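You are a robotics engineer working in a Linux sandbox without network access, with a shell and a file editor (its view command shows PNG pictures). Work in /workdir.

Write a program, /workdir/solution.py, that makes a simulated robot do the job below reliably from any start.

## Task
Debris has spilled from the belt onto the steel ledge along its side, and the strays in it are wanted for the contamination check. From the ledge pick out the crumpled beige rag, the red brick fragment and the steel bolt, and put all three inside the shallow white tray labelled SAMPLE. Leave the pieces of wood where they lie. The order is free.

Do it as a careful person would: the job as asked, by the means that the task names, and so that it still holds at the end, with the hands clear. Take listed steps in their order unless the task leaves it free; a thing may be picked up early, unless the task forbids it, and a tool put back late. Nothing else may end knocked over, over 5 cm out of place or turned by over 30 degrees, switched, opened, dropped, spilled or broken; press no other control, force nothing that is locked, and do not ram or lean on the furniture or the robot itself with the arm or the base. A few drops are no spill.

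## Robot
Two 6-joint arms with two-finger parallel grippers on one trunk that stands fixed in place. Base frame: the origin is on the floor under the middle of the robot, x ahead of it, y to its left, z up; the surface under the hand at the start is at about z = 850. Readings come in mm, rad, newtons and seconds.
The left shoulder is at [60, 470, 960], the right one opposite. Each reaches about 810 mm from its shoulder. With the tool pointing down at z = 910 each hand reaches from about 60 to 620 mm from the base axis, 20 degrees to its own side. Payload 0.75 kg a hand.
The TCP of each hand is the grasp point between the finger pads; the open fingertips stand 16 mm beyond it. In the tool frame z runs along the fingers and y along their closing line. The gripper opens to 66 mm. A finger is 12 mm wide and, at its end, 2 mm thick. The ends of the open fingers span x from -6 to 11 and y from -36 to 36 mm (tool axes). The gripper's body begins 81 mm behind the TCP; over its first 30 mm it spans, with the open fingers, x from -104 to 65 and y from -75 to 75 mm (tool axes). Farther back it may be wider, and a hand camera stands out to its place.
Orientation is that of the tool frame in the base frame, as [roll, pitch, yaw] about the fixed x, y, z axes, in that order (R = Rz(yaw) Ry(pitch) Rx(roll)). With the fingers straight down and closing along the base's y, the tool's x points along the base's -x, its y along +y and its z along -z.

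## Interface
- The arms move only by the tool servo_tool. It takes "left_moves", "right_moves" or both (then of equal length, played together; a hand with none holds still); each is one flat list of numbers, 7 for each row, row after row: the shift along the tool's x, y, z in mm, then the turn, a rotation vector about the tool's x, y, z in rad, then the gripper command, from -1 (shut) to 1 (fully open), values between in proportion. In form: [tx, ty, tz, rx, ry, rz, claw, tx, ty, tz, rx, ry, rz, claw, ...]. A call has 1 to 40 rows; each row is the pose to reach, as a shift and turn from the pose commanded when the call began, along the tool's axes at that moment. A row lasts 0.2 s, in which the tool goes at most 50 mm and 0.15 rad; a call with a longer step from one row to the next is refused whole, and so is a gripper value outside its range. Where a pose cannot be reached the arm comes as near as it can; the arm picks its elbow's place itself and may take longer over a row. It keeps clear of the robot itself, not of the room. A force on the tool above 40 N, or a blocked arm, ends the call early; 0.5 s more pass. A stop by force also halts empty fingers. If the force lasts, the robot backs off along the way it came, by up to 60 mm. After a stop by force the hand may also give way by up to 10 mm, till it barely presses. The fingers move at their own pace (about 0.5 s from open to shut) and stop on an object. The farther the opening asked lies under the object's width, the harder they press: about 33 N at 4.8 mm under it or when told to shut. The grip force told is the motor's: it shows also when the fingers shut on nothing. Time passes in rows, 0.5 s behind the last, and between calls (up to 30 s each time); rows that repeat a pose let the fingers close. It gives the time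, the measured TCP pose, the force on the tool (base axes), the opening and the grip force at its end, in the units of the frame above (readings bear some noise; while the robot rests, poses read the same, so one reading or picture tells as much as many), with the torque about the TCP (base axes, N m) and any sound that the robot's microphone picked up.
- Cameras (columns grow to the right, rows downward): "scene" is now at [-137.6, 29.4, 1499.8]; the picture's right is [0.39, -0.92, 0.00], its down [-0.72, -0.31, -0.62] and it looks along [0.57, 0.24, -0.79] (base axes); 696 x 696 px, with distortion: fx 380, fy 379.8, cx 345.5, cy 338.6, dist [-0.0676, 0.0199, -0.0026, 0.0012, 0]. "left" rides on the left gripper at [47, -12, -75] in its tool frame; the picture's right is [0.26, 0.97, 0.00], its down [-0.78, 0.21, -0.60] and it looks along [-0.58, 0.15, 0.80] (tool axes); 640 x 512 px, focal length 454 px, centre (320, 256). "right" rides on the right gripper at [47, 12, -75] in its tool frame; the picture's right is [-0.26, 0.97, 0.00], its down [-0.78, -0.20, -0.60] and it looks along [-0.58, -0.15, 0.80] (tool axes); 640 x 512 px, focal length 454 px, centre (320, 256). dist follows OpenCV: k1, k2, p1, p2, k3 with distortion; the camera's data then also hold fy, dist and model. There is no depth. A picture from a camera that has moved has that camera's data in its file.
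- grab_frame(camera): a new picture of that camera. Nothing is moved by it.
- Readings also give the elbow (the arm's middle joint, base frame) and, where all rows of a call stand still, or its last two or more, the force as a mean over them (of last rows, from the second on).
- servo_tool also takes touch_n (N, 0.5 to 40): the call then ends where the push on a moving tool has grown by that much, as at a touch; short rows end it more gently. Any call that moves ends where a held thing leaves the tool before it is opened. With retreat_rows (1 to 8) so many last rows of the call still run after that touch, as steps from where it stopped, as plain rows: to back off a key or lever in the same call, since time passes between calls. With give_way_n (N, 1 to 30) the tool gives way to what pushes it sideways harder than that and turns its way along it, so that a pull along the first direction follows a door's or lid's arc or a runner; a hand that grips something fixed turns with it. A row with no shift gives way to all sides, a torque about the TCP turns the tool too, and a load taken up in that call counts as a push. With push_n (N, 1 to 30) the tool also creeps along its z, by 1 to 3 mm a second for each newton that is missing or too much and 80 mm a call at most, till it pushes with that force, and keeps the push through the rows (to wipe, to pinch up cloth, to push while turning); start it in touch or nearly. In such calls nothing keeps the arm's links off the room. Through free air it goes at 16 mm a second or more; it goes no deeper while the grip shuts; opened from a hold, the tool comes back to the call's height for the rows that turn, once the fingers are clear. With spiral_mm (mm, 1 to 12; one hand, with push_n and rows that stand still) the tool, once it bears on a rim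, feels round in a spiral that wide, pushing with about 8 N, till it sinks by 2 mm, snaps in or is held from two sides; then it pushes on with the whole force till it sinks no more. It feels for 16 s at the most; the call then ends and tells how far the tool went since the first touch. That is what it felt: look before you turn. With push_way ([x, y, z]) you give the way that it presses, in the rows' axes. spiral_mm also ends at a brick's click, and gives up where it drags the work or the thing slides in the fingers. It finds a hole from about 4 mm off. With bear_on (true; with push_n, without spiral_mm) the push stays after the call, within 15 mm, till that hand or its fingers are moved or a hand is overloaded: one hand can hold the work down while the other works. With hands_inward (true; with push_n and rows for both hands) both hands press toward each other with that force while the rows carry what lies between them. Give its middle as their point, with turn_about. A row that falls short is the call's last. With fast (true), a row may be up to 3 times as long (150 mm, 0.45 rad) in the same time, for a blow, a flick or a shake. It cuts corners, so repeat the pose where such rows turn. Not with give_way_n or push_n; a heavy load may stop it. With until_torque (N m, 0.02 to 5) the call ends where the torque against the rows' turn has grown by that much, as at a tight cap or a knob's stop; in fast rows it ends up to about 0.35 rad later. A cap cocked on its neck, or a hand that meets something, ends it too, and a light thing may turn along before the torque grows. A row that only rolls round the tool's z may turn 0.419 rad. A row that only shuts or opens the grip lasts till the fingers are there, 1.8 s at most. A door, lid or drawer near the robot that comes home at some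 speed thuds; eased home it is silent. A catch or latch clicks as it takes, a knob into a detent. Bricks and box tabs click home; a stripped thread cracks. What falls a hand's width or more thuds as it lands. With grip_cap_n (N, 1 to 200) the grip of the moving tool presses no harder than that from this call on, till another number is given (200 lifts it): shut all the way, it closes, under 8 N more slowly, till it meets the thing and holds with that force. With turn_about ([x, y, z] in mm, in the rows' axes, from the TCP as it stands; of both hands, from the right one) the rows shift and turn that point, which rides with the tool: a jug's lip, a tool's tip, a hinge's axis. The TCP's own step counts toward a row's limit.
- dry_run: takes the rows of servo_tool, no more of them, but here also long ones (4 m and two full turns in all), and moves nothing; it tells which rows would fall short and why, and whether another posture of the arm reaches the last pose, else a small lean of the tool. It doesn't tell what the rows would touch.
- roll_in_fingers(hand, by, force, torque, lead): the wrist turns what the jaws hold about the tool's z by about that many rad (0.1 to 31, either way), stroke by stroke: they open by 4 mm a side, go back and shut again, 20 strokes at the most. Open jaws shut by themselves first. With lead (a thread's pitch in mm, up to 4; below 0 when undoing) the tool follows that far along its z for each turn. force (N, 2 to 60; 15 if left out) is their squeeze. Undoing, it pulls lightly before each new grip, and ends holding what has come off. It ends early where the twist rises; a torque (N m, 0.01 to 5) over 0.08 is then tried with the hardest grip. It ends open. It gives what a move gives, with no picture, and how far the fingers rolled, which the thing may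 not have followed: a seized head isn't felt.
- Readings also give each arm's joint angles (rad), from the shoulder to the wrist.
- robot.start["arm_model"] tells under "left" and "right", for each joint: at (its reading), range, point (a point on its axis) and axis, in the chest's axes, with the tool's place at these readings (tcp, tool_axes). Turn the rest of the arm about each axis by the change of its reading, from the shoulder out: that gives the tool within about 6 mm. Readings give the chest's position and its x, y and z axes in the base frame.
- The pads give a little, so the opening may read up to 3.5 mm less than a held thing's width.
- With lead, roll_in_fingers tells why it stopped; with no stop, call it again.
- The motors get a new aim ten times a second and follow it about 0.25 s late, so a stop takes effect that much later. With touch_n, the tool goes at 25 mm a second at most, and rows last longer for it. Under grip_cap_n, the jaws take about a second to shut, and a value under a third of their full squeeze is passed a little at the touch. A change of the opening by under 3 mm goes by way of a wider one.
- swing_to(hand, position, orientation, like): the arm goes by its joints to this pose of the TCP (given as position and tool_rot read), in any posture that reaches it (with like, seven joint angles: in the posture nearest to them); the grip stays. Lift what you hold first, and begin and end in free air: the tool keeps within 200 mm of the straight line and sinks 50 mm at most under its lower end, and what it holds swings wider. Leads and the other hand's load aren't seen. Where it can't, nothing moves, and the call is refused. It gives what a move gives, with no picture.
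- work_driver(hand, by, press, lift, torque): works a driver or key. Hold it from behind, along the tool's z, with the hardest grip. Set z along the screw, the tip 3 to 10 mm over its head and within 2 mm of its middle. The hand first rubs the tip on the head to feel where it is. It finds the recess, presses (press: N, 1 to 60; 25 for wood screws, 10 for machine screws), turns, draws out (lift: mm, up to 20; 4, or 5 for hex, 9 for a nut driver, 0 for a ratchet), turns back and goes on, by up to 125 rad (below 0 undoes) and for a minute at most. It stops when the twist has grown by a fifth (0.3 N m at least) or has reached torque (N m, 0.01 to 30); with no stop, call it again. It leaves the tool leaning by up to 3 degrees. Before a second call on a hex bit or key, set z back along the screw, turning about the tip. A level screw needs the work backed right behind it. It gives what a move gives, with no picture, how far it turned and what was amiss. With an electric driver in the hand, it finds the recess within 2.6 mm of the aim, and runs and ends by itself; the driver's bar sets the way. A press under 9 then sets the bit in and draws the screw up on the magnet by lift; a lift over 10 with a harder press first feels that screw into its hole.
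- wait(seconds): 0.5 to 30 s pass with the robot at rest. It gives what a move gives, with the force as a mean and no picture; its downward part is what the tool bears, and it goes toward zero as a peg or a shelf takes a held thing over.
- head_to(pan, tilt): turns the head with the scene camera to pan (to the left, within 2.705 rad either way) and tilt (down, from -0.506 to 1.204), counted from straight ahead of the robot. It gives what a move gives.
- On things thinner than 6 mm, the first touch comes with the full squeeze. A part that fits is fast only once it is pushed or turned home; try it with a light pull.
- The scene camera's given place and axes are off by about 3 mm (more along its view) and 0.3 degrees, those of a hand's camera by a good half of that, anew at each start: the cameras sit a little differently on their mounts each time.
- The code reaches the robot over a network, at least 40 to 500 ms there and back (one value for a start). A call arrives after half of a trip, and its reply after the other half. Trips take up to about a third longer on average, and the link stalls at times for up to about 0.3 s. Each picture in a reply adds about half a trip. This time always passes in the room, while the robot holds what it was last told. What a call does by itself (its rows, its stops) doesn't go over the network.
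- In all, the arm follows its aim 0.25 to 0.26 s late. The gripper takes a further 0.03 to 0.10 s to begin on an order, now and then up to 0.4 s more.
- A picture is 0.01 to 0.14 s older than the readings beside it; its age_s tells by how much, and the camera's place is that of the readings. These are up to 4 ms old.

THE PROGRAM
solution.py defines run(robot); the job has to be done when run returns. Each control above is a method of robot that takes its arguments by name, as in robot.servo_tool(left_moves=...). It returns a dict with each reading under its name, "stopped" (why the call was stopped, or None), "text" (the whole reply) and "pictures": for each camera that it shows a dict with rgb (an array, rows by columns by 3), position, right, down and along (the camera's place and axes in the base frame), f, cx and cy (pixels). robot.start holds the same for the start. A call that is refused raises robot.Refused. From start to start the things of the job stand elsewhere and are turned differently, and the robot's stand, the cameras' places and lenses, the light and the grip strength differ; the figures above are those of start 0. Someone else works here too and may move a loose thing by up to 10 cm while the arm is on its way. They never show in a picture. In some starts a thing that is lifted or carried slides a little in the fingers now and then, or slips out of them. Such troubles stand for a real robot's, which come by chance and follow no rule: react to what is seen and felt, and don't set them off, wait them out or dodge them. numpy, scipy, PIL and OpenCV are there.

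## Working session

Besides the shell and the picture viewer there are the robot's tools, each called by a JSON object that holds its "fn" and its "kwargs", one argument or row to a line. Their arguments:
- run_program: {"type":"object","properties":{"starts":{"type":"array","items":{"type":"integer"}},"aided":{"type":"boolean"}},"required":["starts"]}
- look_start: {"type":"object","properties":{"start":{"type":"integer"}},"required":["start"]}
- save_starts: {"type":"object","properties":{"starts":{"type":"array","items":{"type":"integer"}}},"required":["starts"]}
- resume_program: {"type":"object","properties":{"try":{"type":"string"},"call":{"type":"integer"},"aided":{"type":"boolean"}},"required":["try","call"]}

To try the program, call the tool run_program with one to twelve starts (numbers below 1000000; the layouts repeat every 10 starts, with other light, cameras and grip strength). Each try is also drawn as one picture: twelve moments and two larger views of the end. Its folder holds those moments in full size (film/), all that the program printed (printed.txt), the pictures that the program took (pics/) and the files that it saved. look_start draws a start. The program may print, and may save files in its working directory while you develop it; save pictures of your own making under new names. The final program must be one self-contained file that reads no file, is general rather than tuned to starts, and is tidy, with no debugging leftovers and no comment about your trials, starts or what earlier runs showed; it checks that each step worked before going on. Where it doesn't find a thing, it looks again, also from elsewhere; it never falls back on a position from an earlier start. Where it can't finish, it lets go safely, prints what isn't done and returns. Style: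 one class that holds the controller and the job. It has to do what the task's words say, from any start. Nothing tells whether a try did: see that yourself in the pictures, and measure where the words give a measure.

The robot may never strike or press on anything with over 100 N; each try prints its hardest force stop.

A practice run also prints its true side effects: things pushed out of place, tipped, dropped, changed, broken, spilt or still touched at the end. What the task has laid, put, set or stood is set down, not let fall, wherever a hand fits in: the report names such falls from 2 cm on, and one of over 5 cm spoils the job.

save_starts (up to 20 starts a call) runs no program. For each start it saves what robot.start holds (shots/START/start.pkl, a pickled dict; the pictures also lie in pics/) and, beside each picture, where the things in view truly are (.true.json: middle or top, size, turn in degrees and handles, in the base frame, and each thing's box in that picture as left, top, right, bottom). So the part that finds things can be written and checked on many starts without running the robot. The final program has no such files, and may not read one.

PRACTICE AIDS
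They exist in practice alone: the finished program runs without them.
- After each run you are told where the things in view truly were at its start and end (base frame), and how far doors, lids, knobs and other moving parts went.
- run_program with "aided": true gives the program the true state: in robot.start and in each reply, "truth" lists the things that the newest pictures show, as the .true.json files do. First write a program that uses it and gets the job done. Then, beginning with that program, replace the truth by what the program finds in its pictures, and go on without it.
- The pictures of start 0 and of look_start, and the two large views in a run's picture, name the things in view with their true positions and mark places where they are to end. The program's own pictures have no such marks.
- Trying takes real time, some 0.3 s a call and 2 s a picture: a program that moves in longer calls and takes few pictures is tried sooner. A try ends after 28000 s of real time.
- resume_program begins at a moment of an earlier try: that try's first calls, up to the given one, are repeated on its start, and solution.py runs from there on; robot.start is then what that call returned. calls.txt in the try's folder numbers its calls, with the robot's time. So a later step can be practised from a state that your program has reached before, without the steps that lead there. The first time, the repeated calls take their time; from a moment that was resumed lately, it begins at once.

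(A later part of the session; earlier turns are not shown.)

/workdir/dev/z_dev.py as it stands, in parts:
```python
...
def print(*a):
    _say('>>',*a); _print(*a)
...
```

View /tmp/ends016.png

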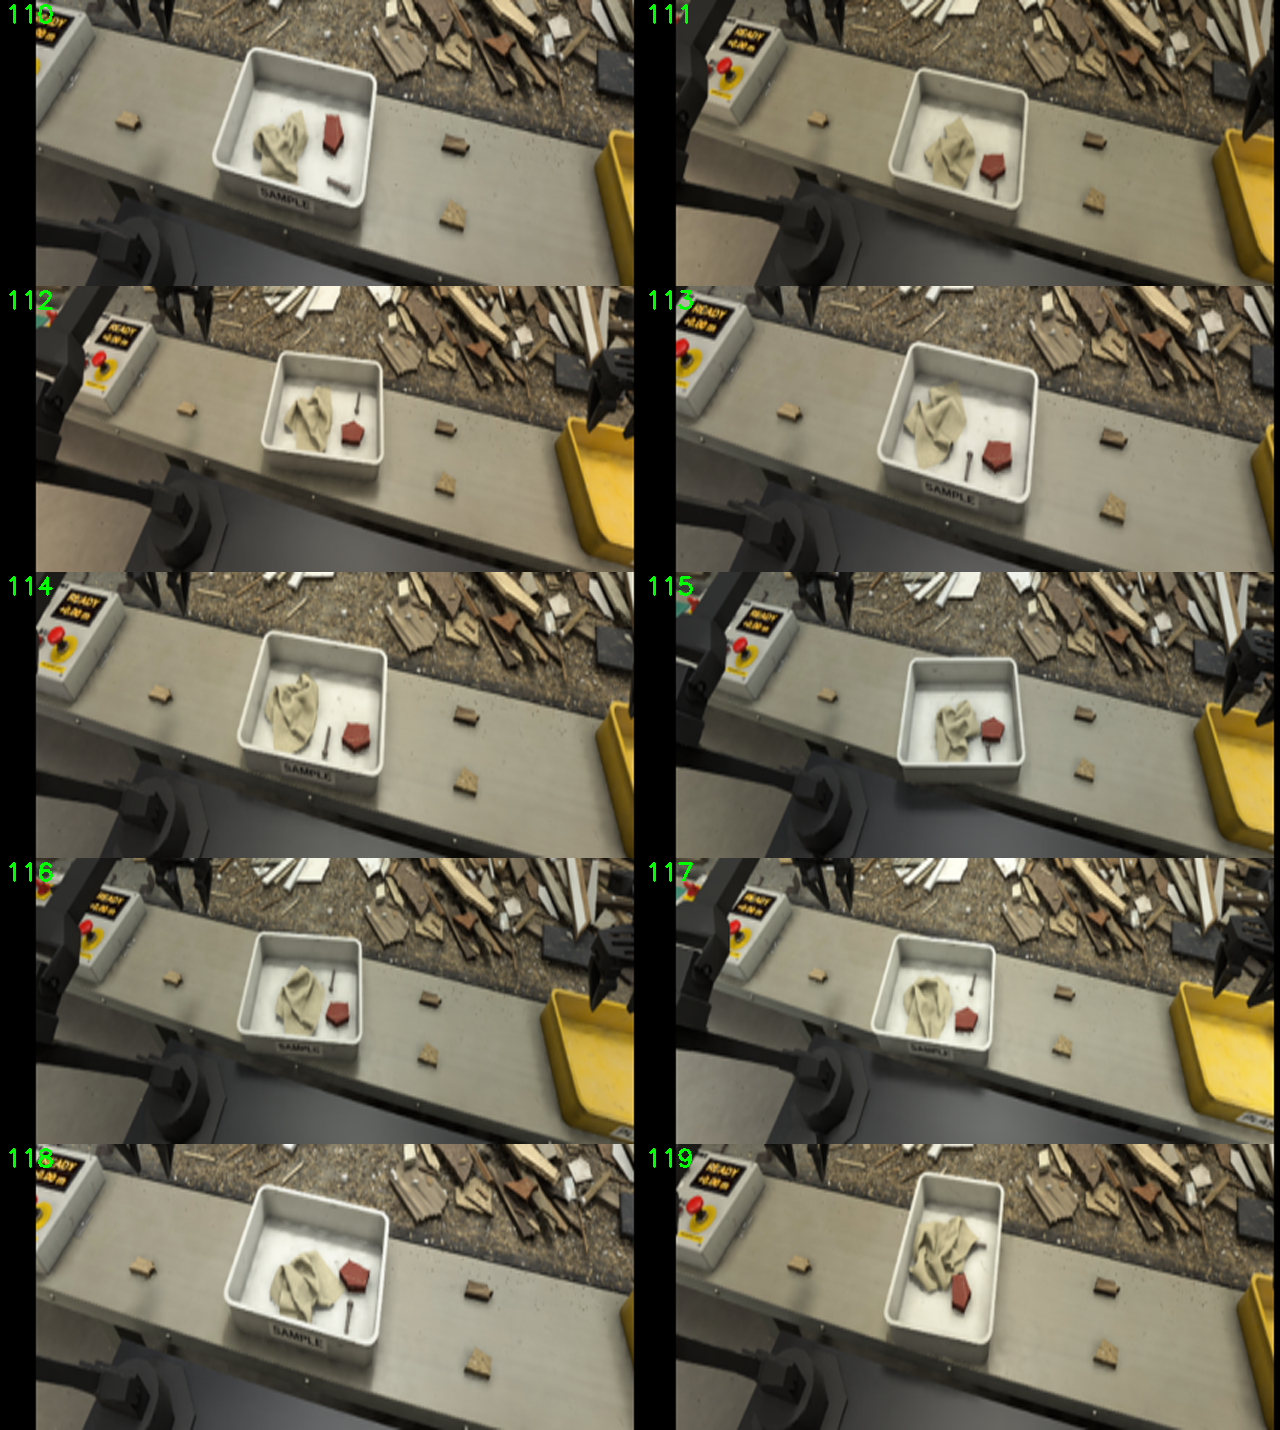

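{"fn": "run_program", "kwargs": {
  "starts": [52340,71821,90412,13573,264804,388515,470026,655937,812348,940759]
}}

```text
start 52340: the program ran to its end; ended at 531 s after 235 calls; force stops 0; side effects: none; picture: runs/017_start52340/film.png
truly, at the start (base frame, mm): brick fragment middle [257.0, -50.0, 859.0], turned 12.0 degrees; sample tray middle [350.0, 200.0, 887.0], turned -90.0 degrees; steel bolt middle [432.0, -69.0, 856.0], turned 156.0 degrees; rag middle [353.0, 498.0, 861.0], its own corners [[345.0, 525.0, 851.0], [293.0, 473.0, 851.0], [259.0, 443.0, 851.0], [485.0, 507.0, 851.0]], 46% lying open; pine splinter middle [607.0, 428.0, 853.0], turned -48.0 degrees; pine splinter middle [608.0, 350.0, 853.0], turned -34.0 degrees; plastic tray middle [355.0, -690.0, 887.0], turned -90.0 degrees; pine sample middle [300.0, 660.0, 857.0], turned -90.0 degrees; pine splinter middle [612.0, 488.0, 852.0], turned -66.0 degrees; weathered splinter middle [607.0, -371.0, 892.0], turned -127.0 degrees; plaster lump middle [624.0, 192.0, 856.0], turned -47.0 degrees; pine splinter middle [654.0, 530.0, 852.0], turned -38.0 degrees; chipboard sample middle [301.0, -170.0, 857.0], turned -90.0 degrees; pine splinter middle [622.0, -472.0, 867.0], turned -3.0 degrees; chipboard chip middle [598.0, -338.0, 868.0], turned -130.0 degrees; weathered wood sample middle [430.0, -180.0, 857.0], turned -90.0 degrees
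truly, at the end (base frame, mm): brick fragment middle [324.0, 126.0, 863.0], turned 8.0 degrees; sample tray middle [348.0, 204.0, 887.0], turned -90.0 degrees; steel bolt middle [414.0, 95.0, 860.0], turned 2.0 degrees; rag middle [345.0, 241.0, 865.0], its own corners [[335.0, 233.0, 854.0], [290.0, 271.0, 855.0], [246.0, 262.0, 855.0], [443.0, 223.0, 858.0]], 32% lying open; pine sample middle [300.0, 660.0, 857.0], turned -90.0 degrees; plastic tray middle [355.0, -690.0, 887.0], turned -90.0 degrees; chipboard sample middle [301.0, -170.0, 857.0], turned -90.0 degrees; weathered splinter middle [607.0, -371.0, 892.0], turned -127.0 degrees; pine splinter middle [607.0, 428.0, 853.0], turned -48.0 degrees; pine splinter middle [612.0, 488.0, 852.0], turned -66.0 degrees; pine splinter middle [622.0, -472.0, 867.0], turned -3.0 degrees; weathered wood sample middle [430.0, -180.0, 857.0], turned -90.0 degrees; chipboard chip middle [598.0, -338.0, 868.0], turned -130.0 degrees; pine splinter middle [608.0, 350.0, 853.0], turned -34.0 degrees; pine splinter middle [599.0, 657.0, 852.0], turned -90.0 degrees; pine splinter middle [654.0, 530.0, 852.0], turned -38.0 degrees
The brick, the bolt and the rag are in the tray.

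start 71821: the program ran to its end; ended at 443 s after 194 calls; force stops 0; side effects: none; picture: runs/017_start71821/film.png
truly, at the start (base frame, mm): brick fragment middle [262.0, -90.0, 859.0], turned 125.0 degrees; sample tray middle [324.0, 149.0, 887.0], turned 91.0 degrees; steel bolt middle [456.0, -76.0, 856.0], turned 38.0 degrees; rag middle [353.0, 448.0, 861.0], its own corners [[345.0, 475.0, 851.0], [293.0, 423.0, 851.0], [259.0, 393.0, 851.0], [485.0, 457.0, 851.0]], 46% lying open; chipboard sample middle [301.0, -220.0, 857.0], turned -90.0 degrees; plastic tray middle [355.0, -740.0, 887.0], turned -90.0 degrees; weathered wood sample middle [430.0, -230.0, 857.0], turned -90.0 degrees; weathered splinter middle [607.0, -421.0, 892.0], turned -127.0 degrees; chipboard chip middle [598.0, -388.0, 868.0], turned -130.0 degrees; pine splinter middle [622.0, -522.0, 867.0], turned -3.0 degrees; pine sample middle [300.0, 610.0, 857.0], turned -90.0 degrees; pine splinter middle [608.0, 300.0, 853.0], turned -34.0 degrees; pine splinter middle [626.0, -355.0, 868.0], turned -103.0 degrees
truly, at the end (base frame, mm): brick fragment middle [290.0, 39.0, 863.0], turned -90.0 degrees; sample tray middle [324.0, 149.0, 887.0], turned 91.0 degrees; steel bolt middle [289.0, 118.0, 860.0], turned 61.0 degrees; rag middle [362.0, 180.0, 865.0], its own corners [[344.0, 167.0, 855.0], [306.0, 173.0, 858.0], [274.0, 119.0, 869.0], [426.0, 185.0, 857.0]], 34% lying open; pine sample middle [300.0, 610.0, 857.0], turned -90.0 degrees; chipboard sample middle [301.0, -220.0, 857.0], turned -90.0 degrees; plastic tray middle [355.0, -740.0, 887.0], turned -90.0 degrees; weathered wood sample middle [430.0, -230.0, 857.0], turned -90.0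 degrees; weathered splinter middle [607.0, -421.0, 892.0], turned -127.0 degrees; chipboard chip middle [598.0, -388.0, 868.0], turned -130.0 degrees; pine splinter middle [612.0, 438.0, 852.0], turned -66.0 degrees; pine splinter middle [622.0, -522.0, 867.0], turned -3.0 degrees; pine splinter middle [607.0, 378.0, 853.0], turned -48.0 degrees; pine splinter middle [599.0, 607.0, 852.0], turned -90.0 degrees; pine splinter middle [626.0, -355.0, 868.0], turned -103.0 degrees; pine splinter middle [608.0, 300.0, 853.0], turned -34.0 degrees
The brick, the bolt and the rag are in the tray.

start 90412: the program ran to its end; ended at 542 s after 242 calls; force stops 0; side effects: none; picture: runs/017_start90412/film.png
truly, at the start (base frame, mm): brick fragment middle [252.0, -94.0, 859.0], turned -169.0 degrees; sample tray middle [364.0, 147.0, 887.0], turned 96.0 degrees; steel bolt middle [401.0, -72.0, 856.0], turned 50.0 degrees; rag middle [353.0, 448.0, 861.0], its own corners [[345.0, 475.0, 851.0], [293.0, 423.0, 851.0], [259.0, 393.0, 851.0], [485.0, 457.0, 851.0]], 46% lying open; chipboard sample middle [301.0, -220.0, 857.0], turned -90.0 degrees; plastic tray middle [355.0, -740.0, 887.0], turned -90.0 degrees; weathered wood sample middle [430.0, -230.0, 857.0], turned -90.0 degrees; weathered splinter middle [607.0, -421.0, 892.0], turned -127.0 degrees; chipboard chip middle [598.0, -388.0, 868.0], turned -130.0 degrees; pine splinter middle [622.0, -522.0, 867.0], turned -3.0 degrees; pine sample middle [300.0, 610.0, 857.0], turned -90.0 degrees; pine splinter middle [608.0, 300.0, 853.0], turned -34.0 degrees; pine splinter middle [607.0, 378.0, 853.0], turned -48.0 degrees
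truly, at the end (base frame, mm): brick fragment middle [340.0, 35.0, 863.0], turned 96.0 degrees; sample tray middle [364.0, 147.0, 887.0], turned 96.0 degrees; steel bolt middle [433.0, 41.0, 860.0], turned 102.0 degrees; rag middle [361.0, 183.0, 866.0], its own corners [[329.0, 185.0, 854.0], [322.0, 220.0, 857.0], [277.0, 198.0, 855.0], [451.0, 149.0, 857.0]], 27% lying open; pine sample middle [300.0, 610.0, 857.0], turned -90.0 degrees; chipboard sample middle [301.0, -220.0, 857.0], turned -90.0 degrees; plastic tray middle [355.0, -740.0, 887.0], turned -90.0 degrees; weathered wood sample middle [430.0, -230.0, 857.0], turned -90.0 degrees; weathered splinter middle [607.0, -421.0, 892.0], turned -127.0 degrees; chipboard chip middle [598.0, -388.0, 868.0], turned -130.0 degrees; pine splinter middle [612.0, 438.0, 852.0], turned -66.0 degrees; pine splinter middle [622.0, -522.0, 867.0], turned -3.0 degrees; pine splinter middle [607.0, 378.0, 853.0], turned -48.0 degrees; pine splinter middle [599.0, 607.0, 852.0], turned -90.0 degrees; pine splinter middle [626.0, -355.0, 868.0], turned -103.0 degrees; pine splinter middle [608.0, 300.0, 853.0], turned -34.0 degrees
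The brick, the bolt and the rag are in the tray.

start 13573: the program ran to its end; ended at 510 s after 219 calls; force stops 0; side effects: none; picture: runs/017_start13573/film.png
truly, at the start (base frame, mm): brick fragment middle [321.0, -62.0, 859.0], turned 6.0 degrees; sample tray middle [350.0, 150.0, 887.0], turned -90.0 degrees; steel bolt middle [488.0, -135.0, 856.0], turned -80.0 degrees; rag middle [353.0, 448.0, 861.0], its own corners [[345.0, 475.0, 851.0], [293.0, 423.0, 851.0], [259.0, 393.0, 851.0], [485.0, 457.0, 851.0]], 46% lying open; chipboard sample middle [301.0, -220.0, 857.0], turned -90.0 degrees; weathered wood sample middle [430.0, -230.0, 857.0], turned -90.0 degrees; pine splinter middle [608.0, 300.0, 853.0], turned -34.0 degrees; plaster lump middle [624.0, 142.0, 856.0], turned -47.0 degrees; plaster lump middle [641.0, -60.0, 869.0], turned -62.0 degrees; weathered offcut middle [639.0, -68.0, 857.0], turned -136.0 degrees; plaster lump middle [651.0, 0.0, 869.0], turned -149.0 degrees; pine splinter middle [658.0, -102.0, 867.0], turned -158.0 degrees; pine splinter middle [607.0, 378.0, 853.0], turned -48.0 degrees; weathered splinter middle [620.0, -243.0, 865.0], turned -117.0 degrees; plaster lump middle [646.0, -149.0, 854.0], turned -155.0 degrees
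truly, at the end (base frame, mm): brick fragment middle [328.0, 54.0, 863.0], turned -71.0 degrees; sample tray middle [349.0, 145.0, 887.0], turned -90.0 degrees; steel bolt middle [294.0, 117.0, 860.0], turned 3.0 degrees; rag middle [375.0, 211.0, 867.0], its own corners [[367.0, 232.0, 855.0], [326.0, 239.0, 873.0], [283.0, 212.0, 859.0], [465.0, 208.0, 867.0]], 28% lying open; pine sample middle [300.0, 610.0, 857.0], turned -90.0 degrees; chipboard sample middle [301.0, -220.0, 857.0], turned -90.0 degrees; plastic tray middle [355.0, -740.0, 887.0], turned -90.0 degrees; weathered wood sample middle [430.0, -230.0, 857.0], turned -90.0 degrees; weathered splinter middle [607.0, -421.0, 892.0], turned -127.0 degrees; chipboard chip middle [598.0, -388.0, 868.0], turned -130.0 degrees; pine splinter middle [612.0, 438.0, 852.0], turned -66.0 degrees; pine splinter middle [622.0, -522.0, 867.0], turned -3.0 degrees; pine splinter middle [607.0, 378.0, 853.0], turned -48.0 degrees; pine splinter middle [599.0, 607.0, 852.0], turned -90.0 degrees; pine splinter middle [626.0, -355.0, 868.0], turned -103.0 degrees; pine splinter middle [608.0, 300.0, 853.0], turned -34.0 degrees
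The brick, the bolt and the rag are in the tray.

start 264804: the program ran to its end; ended at 435 s after 202 calls; force stops 2, the hardest at 40 N; side effects: none; picture: runs/017_start264804/film.png
truly, at the start (base frame, mm): brick fragment middle [339.0, -120.0, 859.0], turned 45.0 degrees; sample tray middle [343.0, 163.0, 887.0], turned -87.0 degrees; steel bolt middle [370.0, -42.0, 856.0], turned -16.0 degrees; rag middle [353.0, 448.0, 861.0], its own corners [[345.0, 475.0, 851.0], [293.0, 423.0, 851.0], [259.0, 393.0, 851.0], [485.0, 457.0, 851.0]], 46% lying open; pine splinter middle [607.0, 378.0, 853.0], turned -48.0 degrees; pine splinter middle [608.0, 300.0, 853.0], turned -34.0 degrees; pine sample middle [300.0, 610.0, 857.0], turned -90.0 degrees; pine splinter middle [612.0, 438.0, 852.0], turned -66.0 degrees; chipboard sample middle [301.0, -220.0, 857.0], turned -90.0 degrees; plastic tray middle [355.0, -740.0, 887.0], turned -90.0 degrees; weathered wood sample middle [430.0, -230.0, 857.0], turned -90.0 degrees; weathered splinter middle [607.0, -421.0, 892.0], turned -127.0 degrees; pine splinter middle [654.0, 480.0, 852.0], turned -38.0 degrees; chipboard chip middle [598.0, -388.0, 868.0], turned -130.0 degrees; plaster lump middle [624.0, 142.0, 856.0], turned -47.0 degrees; pine splinter middle [622.0, -522.0, 867.0], turned -3.0 degrees
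truly, at the end (base frame, mm): brick fragment middle [326.0, 55.0, 863.0], turned -72.0 degrees; sample tray middle [343.0, 163.0, 887.0], turned -87.0 degrees; steel bolt middle [296.0, 124.0, 860.0], turned -176.0 degrees; rag middle [340.0, 228.0, 866.0], its own corners [[340.0, 217.0, 855.0], [286.0, 256.0, 854.0], [247.0, 239.0, 855.0], [382.0, 175.0, 854.0]], 26% lying open; pine sample middle [300.0, 610.0, 857.0], turned -90.0 degrees; chipboard sample middle [301.0, -220.0, 857.0], turned -90.0 degrees; plastic tray middle [355.0, -740.0, 887.0], turned -90.0 degrees; weathered wood sample middle [430.0, -230.0, 857.0], turned -90.0 degrees; weathered splinter middle [607.0, -421.0, 892.0], turned -127.0 degrees; chipboard chip middle [598.0, -388.0, 868.0], turned -130.0 degrees; pine splinter middle [612.0, 438.0, 852.0], turned -66.0 degrees; pine splinter middle [622.0, -522.0, 867.0], turned -3.0 degrees; pine splinter middle [607.0, 378.0, 853.0], turned -48.0 degrees; pine splinter middle [599.0, 607.0, 852.0], turned -90.0 degrees; pine splinter middle [626.0, -355.0, 868.0], turned -103.0 degrees; pine splinter middle [608.0, 300.0, 853.0], turned -34.0 degrees
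The brick, the bolt and the rag are in the tray.

start 388515: the program ran to its end; ended at 394 s after 194 calls; force stops 0; side effects: none; picture: runs/017_start388515/film.png
truly, at the start (base frame, mm): brick fragment middle [245.0, -95.0, 859.0], turned -167.0 degrees; sample tray middle [317.0, 151.0, 887.0], turned 102.0 degrees; steel bolt middle [362.0, -174.0, 856.0], turned -118.0 degrees; rag middle [353.0, 448.0, 861.0], its own corners [[345.0, 475.0, 851.0], [293.0, 423.0, 851.0], [259.0, 393.0, 851.0], [485.0, 457.0, 851.0]], 46% lying open; chipboard sample middle [301.0, -220.0, 857.0], turned -90.0 degrees; weathered wood sample middle [430.0, -230.0, 857.0], turned -90.0 degrees; plaster lump middle [641.0, -60.0, 869.0], turned -62.0 degrees; weathered offcut middle [639.0, -69.0, 857.0], turned -136.0 degrees; plaster lump middle [651.0, 0.0, 869.0], turned -149.0 degrees; plaster lump middle [624.0, 142.0, 856.0], turned -47.0 degrees; pine splinter middle [608.0, 300.0, 853.0], turned -34.0 degrees; pine splinter middle [658.0, -102.0, 867.0], turned -158.0 degrees
truly, at the end (base frame, mm): brick fragment middle [326.0, 99.0, 863.0], turned -128.0 degrees; sample tray middle [326.0, 150.0, 887.0], turned 103.0 degrees; steel bolt middle [286.0, 31.0, 860.0], turned -76.0 degrees; rag middle [307.0, 229.0, 865.0], its own corners [[284.0, 239.0, 855.0], [245.0, 251.0, 855.0], [202.0, 228.0, 855.0], [344.0, 172.0, 855.0]], 35% lying open; pine sample middle [300.0, 610.0, 857.0], turned -90.0 degrees; chipboard sample middle [301.0, -220.0, 857.0], turned -90.0 degrees; plastic tray middle [355.0, -740.0, 887.0], turned -90.0 degrees; weathered wood sample middle [430.0, -230.0, 857.0], turned -90.0 degrees; weathered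 splinter middle [607.0, -421.0, 892.0], turned -127.0 degrees; chipboard chip middle [598.0, -388.0, 868.0], turned -130.0 degrees; pine splinter middle [612.0, 438.0, 852.0], turned -66.0 degrees; pine splinter middle [622.0, -523.0, 867.0], turned -4.0 degrees; pine splinter middle [607.0, 377.0, 853.0], turned -48.0 degrees; pine splinter middle [599.0, 607.0, 852.0], turned -90.0 degrees; pine splinter middle [626.0, -355.0, 868.0], turned -103.0 degrees; pine splinter middle [608.0, 300.0, 853.0], turned -34.0 degrees
The brick, the bolt and the rag are in the tray.

start 470026: the program ran to its end; ended at 550 s after 232 calls; force stops 0; side effects: none; picture: runs/017_start470026/film.png
truly, at the start (base frame, mm): brick fragment middle [260.0, -86.0, 859.0], turned -94.0 degrees; sample tray middle [335.0, 206.0, 887.0], turned -81.0 degrees; steel bolt middle [373.0, -181.0, 856.0], turned 6.0 degrees; rag middle [353.0, 498.0, 861.0], its own corners [[345.0, 525.0, 851.0], [293.0, 473.0, 851.0], [259.0, 443.0, 851.0], [485.0, 507.0, 851.0]], 46% lying open; plastic tray middle [355.0, -690.0, 887.0], turned -90.0 degrees; weathered splinter middle [607.0, -371.0, 892.0], turned -127.0 degrees; chipboard sample middle [301.0, -170.0, 857.0], turned -90.0 degrees; pine splinter middle [622.0, -472.0, 867.0], turned -3.0 degrees; chipboard chip middle [598.0, -338.0, 868.0], turned -130.0 degrees; weathered wood sample middle [430.0, -180.0, 857.0], turned -90.0 degrees; pine splinter middle [608.0, 350.0, 853.0], turned -34.0 degrees
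truly, at the end (base frame, mm): brick fragment middle [326.0, 104.0, 863.0], turned -73.0 degrees; sample tray middle [335.0, 206.0, 887.0], turned -81.0 degrees; steel bolt middle [415.0, 122.0, 860.0], turned -179.0 degrees; rag middle [330.0, 237.0, 865.0], its own corners [[330.0, 238.0, 855.0], [291.0, 274.0, 856.0], [241.0, 255.0, 855.0], [412.0, 233.0, 858.0]], 28% lying open; pine sample middle [300.0, 660.0, 857.0], turned -90.0 degrees; plastic tray middle [355.0, -690.0, 887.0], turned -90.0 degrees; chipboard sample middle [301.0, -170.0, 857.0], turned -90.0 degrees; weathered splinter middle [607.0, -371.0, 892.0], turned -127.0 degrees; pine splinter middle [607.0, 428.0, 853.0], turned -48.0 degrees; pine splinter middle [612.0, 488.0, 852.0], turned -66.0 degrees; pine splinter middle [622.0, -472.0, 867.0], turned -3.0 degrees; weathered wood sample middle [430.0, -180.0, 857.0], turned -90.0 degrees; chipboard chip middle [598.0, -338.0, 868.0], turned -130.0 degrees; pine splinter middle [608.0, 350.0, 853.0], turned -34.0 degrees; pine splinter middle [599.0, 657.0, 852.0], turned -90.0 degrees; pine splinter middle [654.0, 530.0, 852.0], turned -38.0 degrees
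The brick, the bolt and the rag are in the tray.

start 655937: the program ran to its end; ended at 441 s after 189 calls; force stops 0; side effects: none; picture: runs/017_start655937/film.png
truly, at the start (base frame, mm): brick fragment middle [241.0, -37.0, 859.0], turned 123.0 degrees; sample tray middle [312.0, 217.0, 887.0], turned -84.0 degrees; steel bolt middle [353.0, -79.0, 856.0], turned 156.0 degrees; rag middle [353.0, 498.0, 861.0], its own corners [[345.0, 525.0, 851.0], [293.0, 473.0, 851.0], [259.0, 443.0, 851.0], [485.0, 507.0, 851.0]], 46% lying open; plastic tray middle [355.0, -690.0, 887.0], turned -90.0 degrees; weathered splinter middle [607.0, -371.0, 892.0], turned -127.0 degrees; chipboard sample middle [301.0, -170.0, 857.0], turned -90.0 degrees; pine splinter middle [622.0, -472.0, 867.0], turned -3.0 degrees; pine splinter middle [608.0, 350.0, 853.0], turned -34.0 degrees; chipboard chip middle [598.0, -338.0, 868.0], turned -130.0 degrees; weathered wood sample middle [430.0, -180.0, 857.0], turned -90.0 degrees; pine splinter middle [607.0, 428.0, 853.0], turned -48.0 degrees; pine sample middle [300.0, 660.0, 857.0], turned -90.0 degrees
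truly, at the end (base frame, mm): brick fragment middle [295.0, 125.0, 863.0], turned 103.0 degrees; sample tray middle [312.0, 218.0, 887.0], turned -84.0 degrees; steel bolt middle [389.0, 123.0, 860.0], turned 180.0 degrees; rag middle [300.0, 257.0, 865.0], its own corners [[269.0, 265.0, 855.0], [263.0, 314.0, 856.0], [195.0, 290.0, 855.0], [349.0, 189.0, 861.0]], 33% lying open; pine sample middle [300.0, 660.0, 857.0], turned -90.0 degrees; plastic tray middle [355.0, -690.0, 887.0], turned -90.0 degrees; chipboard sample middle [301.0, -170.0, 857.0], turned -90.0 degrees; weathered splinter middle [607.0, -371.0, 892.0], turned -127.0 degrees; pine splinter middle [607.0, 428.0, 853.0], turned -48.0 degrees; pine splinter middle [622.0, -472.0, 867.0], turned -3.0 degrees; weathered wood sample middle [430.0, -180.0, 857.0], turned -90.0 degrees; chipboard chip middle [598.0, -338.0, 868.0], turned -130.0 degrees; pine splinter middle [608.0, 350.0, 853.0], turned -34.0 degrees; pine splinter middle [599.0, 657.0, 852.0], turned -90.0 degrees; pine splinter middle [626.0, -305.0, 868.0], turned -103.0 degrees; pine splinter middle [654.0, 530.0, 852.0], turned -38.0 degrees
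The brick, the bolt and the rag are in the tray.

start 812348: the program ran to its end; ended at 415 s after 189 calls; force stops 0; side effects: none; picture: runs/017_start812348/film.png
truly, at the start (base frame, mm): brick fragment middle [260.0, -90.0, 859.0], turned -115.0 degrees; sample tray middle [361.0, 175.0, 887.0], turned -90.0 degrees; steel bolt middle [345.0, -140.0, 856.0], turned -41.0 degrees; rag middle [353.0, 448.0, 861.0], its own corners [[345.0, 475.0, 851.0], [293.0, 423.0, 851.0], [259.0, 393.0, 851.0], [485.0, 457.0, 851.0]], 46% lying open; chipboard sample middle [301.0, -220.0, 857.0], turned -90.0 degrees; plastic tray middle [355.0, -740.0, 887.0], turned -90.0 degrees; weathered wood sample middle [430.0, -230.0, 857.0], turned -90.0 degrees; weathered splinter middle [607.0, -421.0, 892.0], turned -127.0 degrees; chipboard chip middle [598.0, -388.0, 868.0], turned -130.0 degrees; pine splinter middle [622.0, -522.0, 867.0], turned -3.0 degrees; pine splinter middle [608.0, 300.0, 853.0], turned -34.0 degrees; pine sample middle [300.0, 610.0, 857.0], turned -90.0 degrees; pine splinter middle [607.0, 378.0, 853.0], turned -48.0 degrees
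truly, at the end (base frame, mm): brick fragment middle [388.0, 76.0, 863.0], turned -96.0 degrees; sample tray middle [361.0, 175.0, 887.0], turned -90.0 degrees; steel bolt middle [312.0, 92.0, 860.0], turned -77.0 degrees; rag middle [349.0, 202.0, 865.0], its own corners [[324.0, 189.0, 855.0], [293.0, 233.0, 855.0], [247.0, 233.0, 855.0], [410.0, 154.0, 862.0]], 32% lying open; pine sample middle [300.0, 610.0, 857.0], turned -90.0 degrees; chipboard sample middle [301.0, -220.0, 857.0], turned -90.0 degrees; plastic tray middle [355.0, -740.0, 887.0], turned -90.0 degrees; weathered wood sample middle [430.0, -230.0, 857.0], turned -90.0 degrees; weathered splinter middle [607.0, -421.0, 892.0], turned -127.0 degrees; chipboard chip middle [598.0, -388.0, 868.0], turned -130.0 degrees; pine splinter middle [612.0, 438.0, 852.0], turned -66.0 degrees; pine splinter middle [622.0, -522.0, 867.0], turned -3.0 degrees; pine splinter middle [607.0, 378.0, 853.0], turned -48.0 degrees; pine splinter middle [599.0, 607.0, 852.0], turned -90.0 degrees; pine splinter middle [626.0, -355.0, 868.0], turned -103.0 degrees; pine splinter middle [608.0, 300.0, 853.0], turned -34.0 degrees
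The brick, the bolt and the rag are in the tray.

start 940759: the program ran to its end; ended at 490 s after 240 calls; force stops 0; side effects: none; picture: runs/017_start940759/film.png
truly, at the start (base frame, mm): brick fragment middle [321.0, -74.0, 859.0], turned 15.0 degrees; sample tray middle [377.0, 186.0, 887.0], turned 3.0 degrees; steel bolt middle [402.0, -157.0, 856.0], turned 25.0 degrees; rag middle [353.0, 448.0, 861.0], its own corners [[345.0, 475.0, 851.0], [293.0, 423.0, 851.0], [259.0, 393.0, 851.0], [485.0, 457.0, 851.0]], 46% lying open; chipboard sample middle [301.0, -220.0, 857.0], turned -90.0 degrees; weathered wood sample middle [430.0, -230.0, 857.0], turned -90.0 degrees; pine splinter middle [608.0, 300.0, 853.0], turned -34.0 degrees; pine splinter middle [607.0, 378.0, 853.0], turned -48.0 degrees; pine splinter middle [612.0, 438.0, 852.0], turned -66.0 degrees; pine sample middle [300.0, 610.0, 857.0], turned -90.0 degrees; plaster lump middle [641.0, -60.0, 869.0], turned -62.0 degrees; weathered offcut middle [639.0, -68.0, 857.0], turned -136.0 degrees; pine splinter middle [654.0, 480.0, 852.0], turned -38.0 degrees; plaster lump middle [651.0, 0.0, 869.0], turned -149.0 degrees; pine splinter middle [658.0, -102.0, 867.0], turned -158.0 degrees
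truly, at the end (base frame, mm): brick fragment middle [334.0, 149.0, 863.0], turned 19.0 degrees; sample tray middle [377.0, 186.0, 887.0], turned 3.0 degrees; steel bolt middle [449.0, 135.0, 860.0], turned 101.0 degrees; rag middle [397.0, 227.0, 868.0], its own corners [[398.0, 219.0, 855.0], [400.0, 168.0, 855.0], [442.0, 142.0, 878.0], [415.0, 296.0, 856.0]], 32% lying open; pine sample middle [300.0, 610.0, 857.0], turned -90.0 degrees; chipboard sample middle [301.0, -220.0, 857.0], turned -90.0 degrees; plastic tray middle [355.0, -740.0, 887.0], turned -90.0 degrees; weathered wood sample middle [430.0, -230.0, 857.0], turned -90.0 degrees; weathered splinter middle [607.0, -421.0, 892.0], turned -127.0 degrees; chipboard chip middle [598.0, -388.0, 868.0], turned -130.0 degrees; pine splinter middle [622.0, -522.0, 867.0], turned -3.0 degrees; pine splinter middle [607.0, 378.0, 853.0], turned -48.0 degrees; pine splinter middle [599.0, 607.0, 852.0], turned -90.0 degrees; pine splinter middle [626.0, -355.0, 868.0], turned -103.0 degrees; pine splinter middle [654.0, 480.0, 852.0], turned -38.0 degrees; pine block middle [667.0, -353.0, 886.0], turned -114.0 degrees
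The brick, the bolt and the rag are in the tray.
```

```bash
cd /workdir; cat > /tmp/m2.py <<'E'
import cv2,glob,numpy as np
D={52340:((350,200),(348,204),-90,(324,126),(414,95),[(345,241),(335,233),(290,271),(246,262),(443,223)]),
71821:((324,149),(324,149),91,(290,39),(289,118),[(362,180),(344,167),(306,173),(274,119),(426,185)]),
90412:((364,147),(364,147),96,(340,35),(433,41),[(361,183),(329,185),(322,220),(277,198),(451,149)]),
13573:((350,150),(349,145),-90,(328,54),(294,117),[(375,211),(367,232),(326,239),(283,212),(465,208)]),
264804:((343,163),(343,163),-87,(326,55),(296,124),[(340,228),(340,217),(286,256),(247,239),(382,175)]),
388515:((317,151),(326,150),103,(326,99),(286,31),[(307,229),(284,239),(245,251),(202,228),(344,172)]),
470026:((335,206),(335,206),-81,(326,104),(415,122),[(330,237),(330,238),(291,274),(241,255),(412,233)]),
655937:((312,217),(312,218),-84,(295,125),(389,123),[(300,257),(269,265),(263,314),(195,290),(349,189)]),
812348:((361,175),(361,175),-90,(388,76),(312,92),[(349,202),(324,189),(293,233),(247,233),(410,154)]),
940759:((377,186),(377,186),3,(334,149),(449,135),[(397,227),(398,219),(400,168),(442,142),(415,296)])}
tiles=[]
for s,(t0,t,a,br,bo,rg) in D.items():
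    im=cv2.imread(sorted(glob.glob(f'runs/017_start{s}/film/11_*.png'))[0]); h,w=im.shape[:2]
    c=cv2.resize(im[int(h*.36):int(h*.66),int(w*.15):int(w*.82)],(640,286),interpolation=cv2.INTER_CUBIC); cv2.putText(c,str(s),(5,22),0,0.8,(0,255,0),2); tiles.append(c)
    a=np.radians(a); R=np.array([[np.cos(a),-np.sin(a)],[np.sin(a),np.cos(a)]])
    m=lambda p:(np.array([170.5,125.5])-abs((np.array(p)-t)@R)).min()
    print(s,'tray moved %.1f'%np.hypot(*np.subtract(t,t0)),'inside the rim by: brick %.0f bolt %.0f rag middle %.0f worst rag corner %.0f'%(m(br),m(bo),m(rg[0]),min(map(m,rg[1:]))))
cv2.imwrite('/tmp/ends017.png',np.vstack([np.hstack(tiles[i:i+2]) for i in range(0,10,2)]))
E
python3 /tmp/m2.py; cat runs/017_*/printed.txt | sort | uniq -c; cmp solution.py runs/017_start940759/solution.py && cmp solution.py runs/016_start110/solution.py && echo "same program in both runs"; grep -n -i "open(\|pickle\|truth\|inject\|debug\|imwrite\|imread\|aided" solution.py | grep -v MORPH_OPEN; grep -c "^class " solution.py; grep -n "#" solution.py | grep -v -- "-----"
```

```text
52340 tray moved 4.5 inside the rim by: brick 92 bolt 60 rag middle 122 worst rag corner 24
71821 tray moved 0.0 inside the rim by: brick 61 bolt 90 rag middle 87 worst rag corner 23
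90412 tray moved 0.0 inside the rim by: brick 62 bolt 58 rag middle 125 worst rag corner 39
13573 tray moved 5.1 inside the rim by: brick 80 bolt 70 rag middle 100 worst rag corner 10
264804 tray moved 0.0 inside the rim by: brick 64 bolt 77 rag middle 105 worst rag corner 34
388515 tray moved 9.1 inside the rim by: brick 114 bolt 60 rag middle 89 worst rag corner 22
470026 tray moved 0.0 inside the rim by: brick 71 bolt 60 rag middle 125 worst rag corner 40
655937 tray moved 1.0 inside the rim by: brick 80 bolt 59 rag middle 118 worst rag corner 17
812348 tray moved 0.0 inside the rim by: brick 72 bolt 76 rag middle 114 worst rag corner 12
940759 tray moved 0.0 inside the rim by: brick 91 bolt 71 rag middle 86 worst rag corner 18
     10 The brick, the bolt and the rag are in the tray.
same program in both runs
1
18:JOINTS = [0, 1, 3, 4, 5, 6]  # the third entry of the readings is no joint on these arms
20:# Friction leaves each joint short of its aim, on its way up (first row) and down; the lags are refined within a range.
23:STRETCHED = 0.95  # with the elbow bent less than this, friction alone can read as an overload
26:FLOOR_Z = LEDGE_Z + 4  # inside the tray
28:CARRY_Z = RIM_Z + 28  # the lowest point of a travelling hand and its load
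31:TRAY_WALL = 13.0  # from the rim's outer edge to the edge of the floor
36:COST_LIMIT = 22.0  # a plan that costs more is not tried
37:TIGHT_COST = 10.0  # a thing whose grasp costs more is first slid into the open
38:RELAY_COST = 12.0  # of passing a thing to the other arm by way of the ledge
39:TRIES = 8  # for each thing
40:OUTLOOKS = (120.0, -350.0, 600.0)  # places along the ledge that the head turns to
45:# Sections of a finger in the tool frame: z, least x, greatest x, thickness.
49:# The undersides of the finger rail and of the two cameras in the tool frame.
53:# Pictures are redrawn from above on this map: one cell a millimetre, rows along x, columns along y.
```

View /tmp/ends017.png

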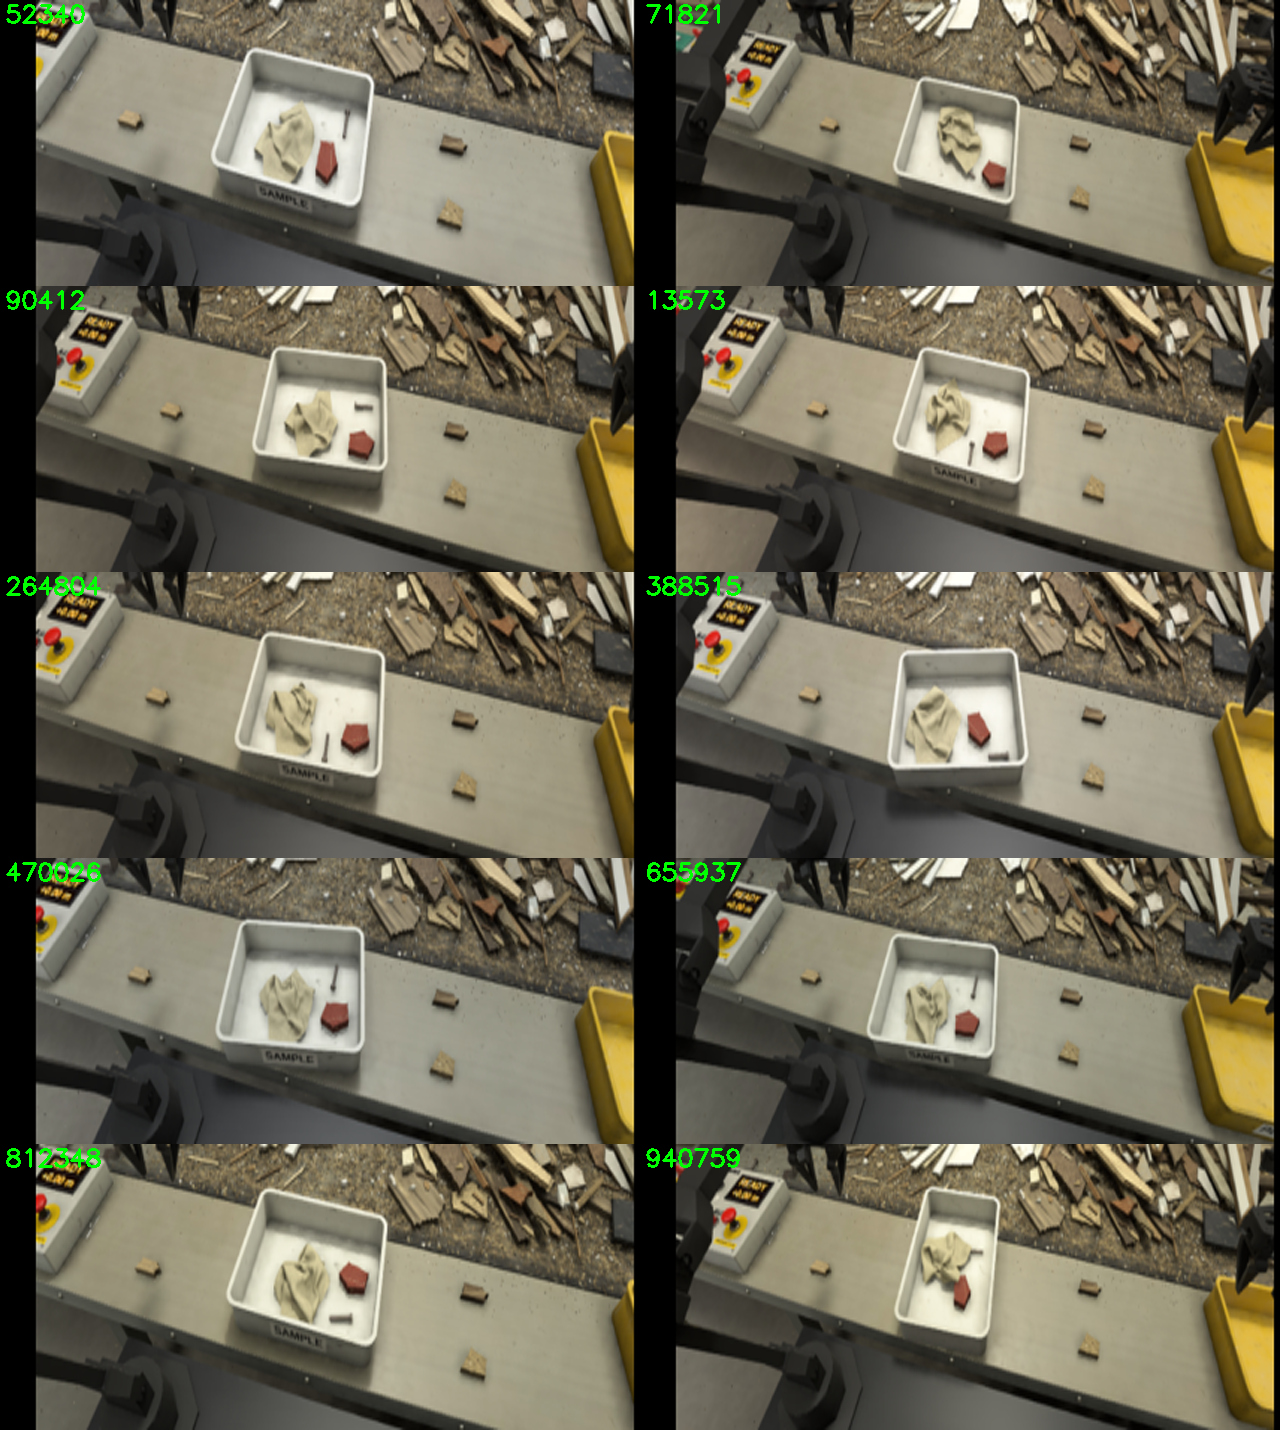

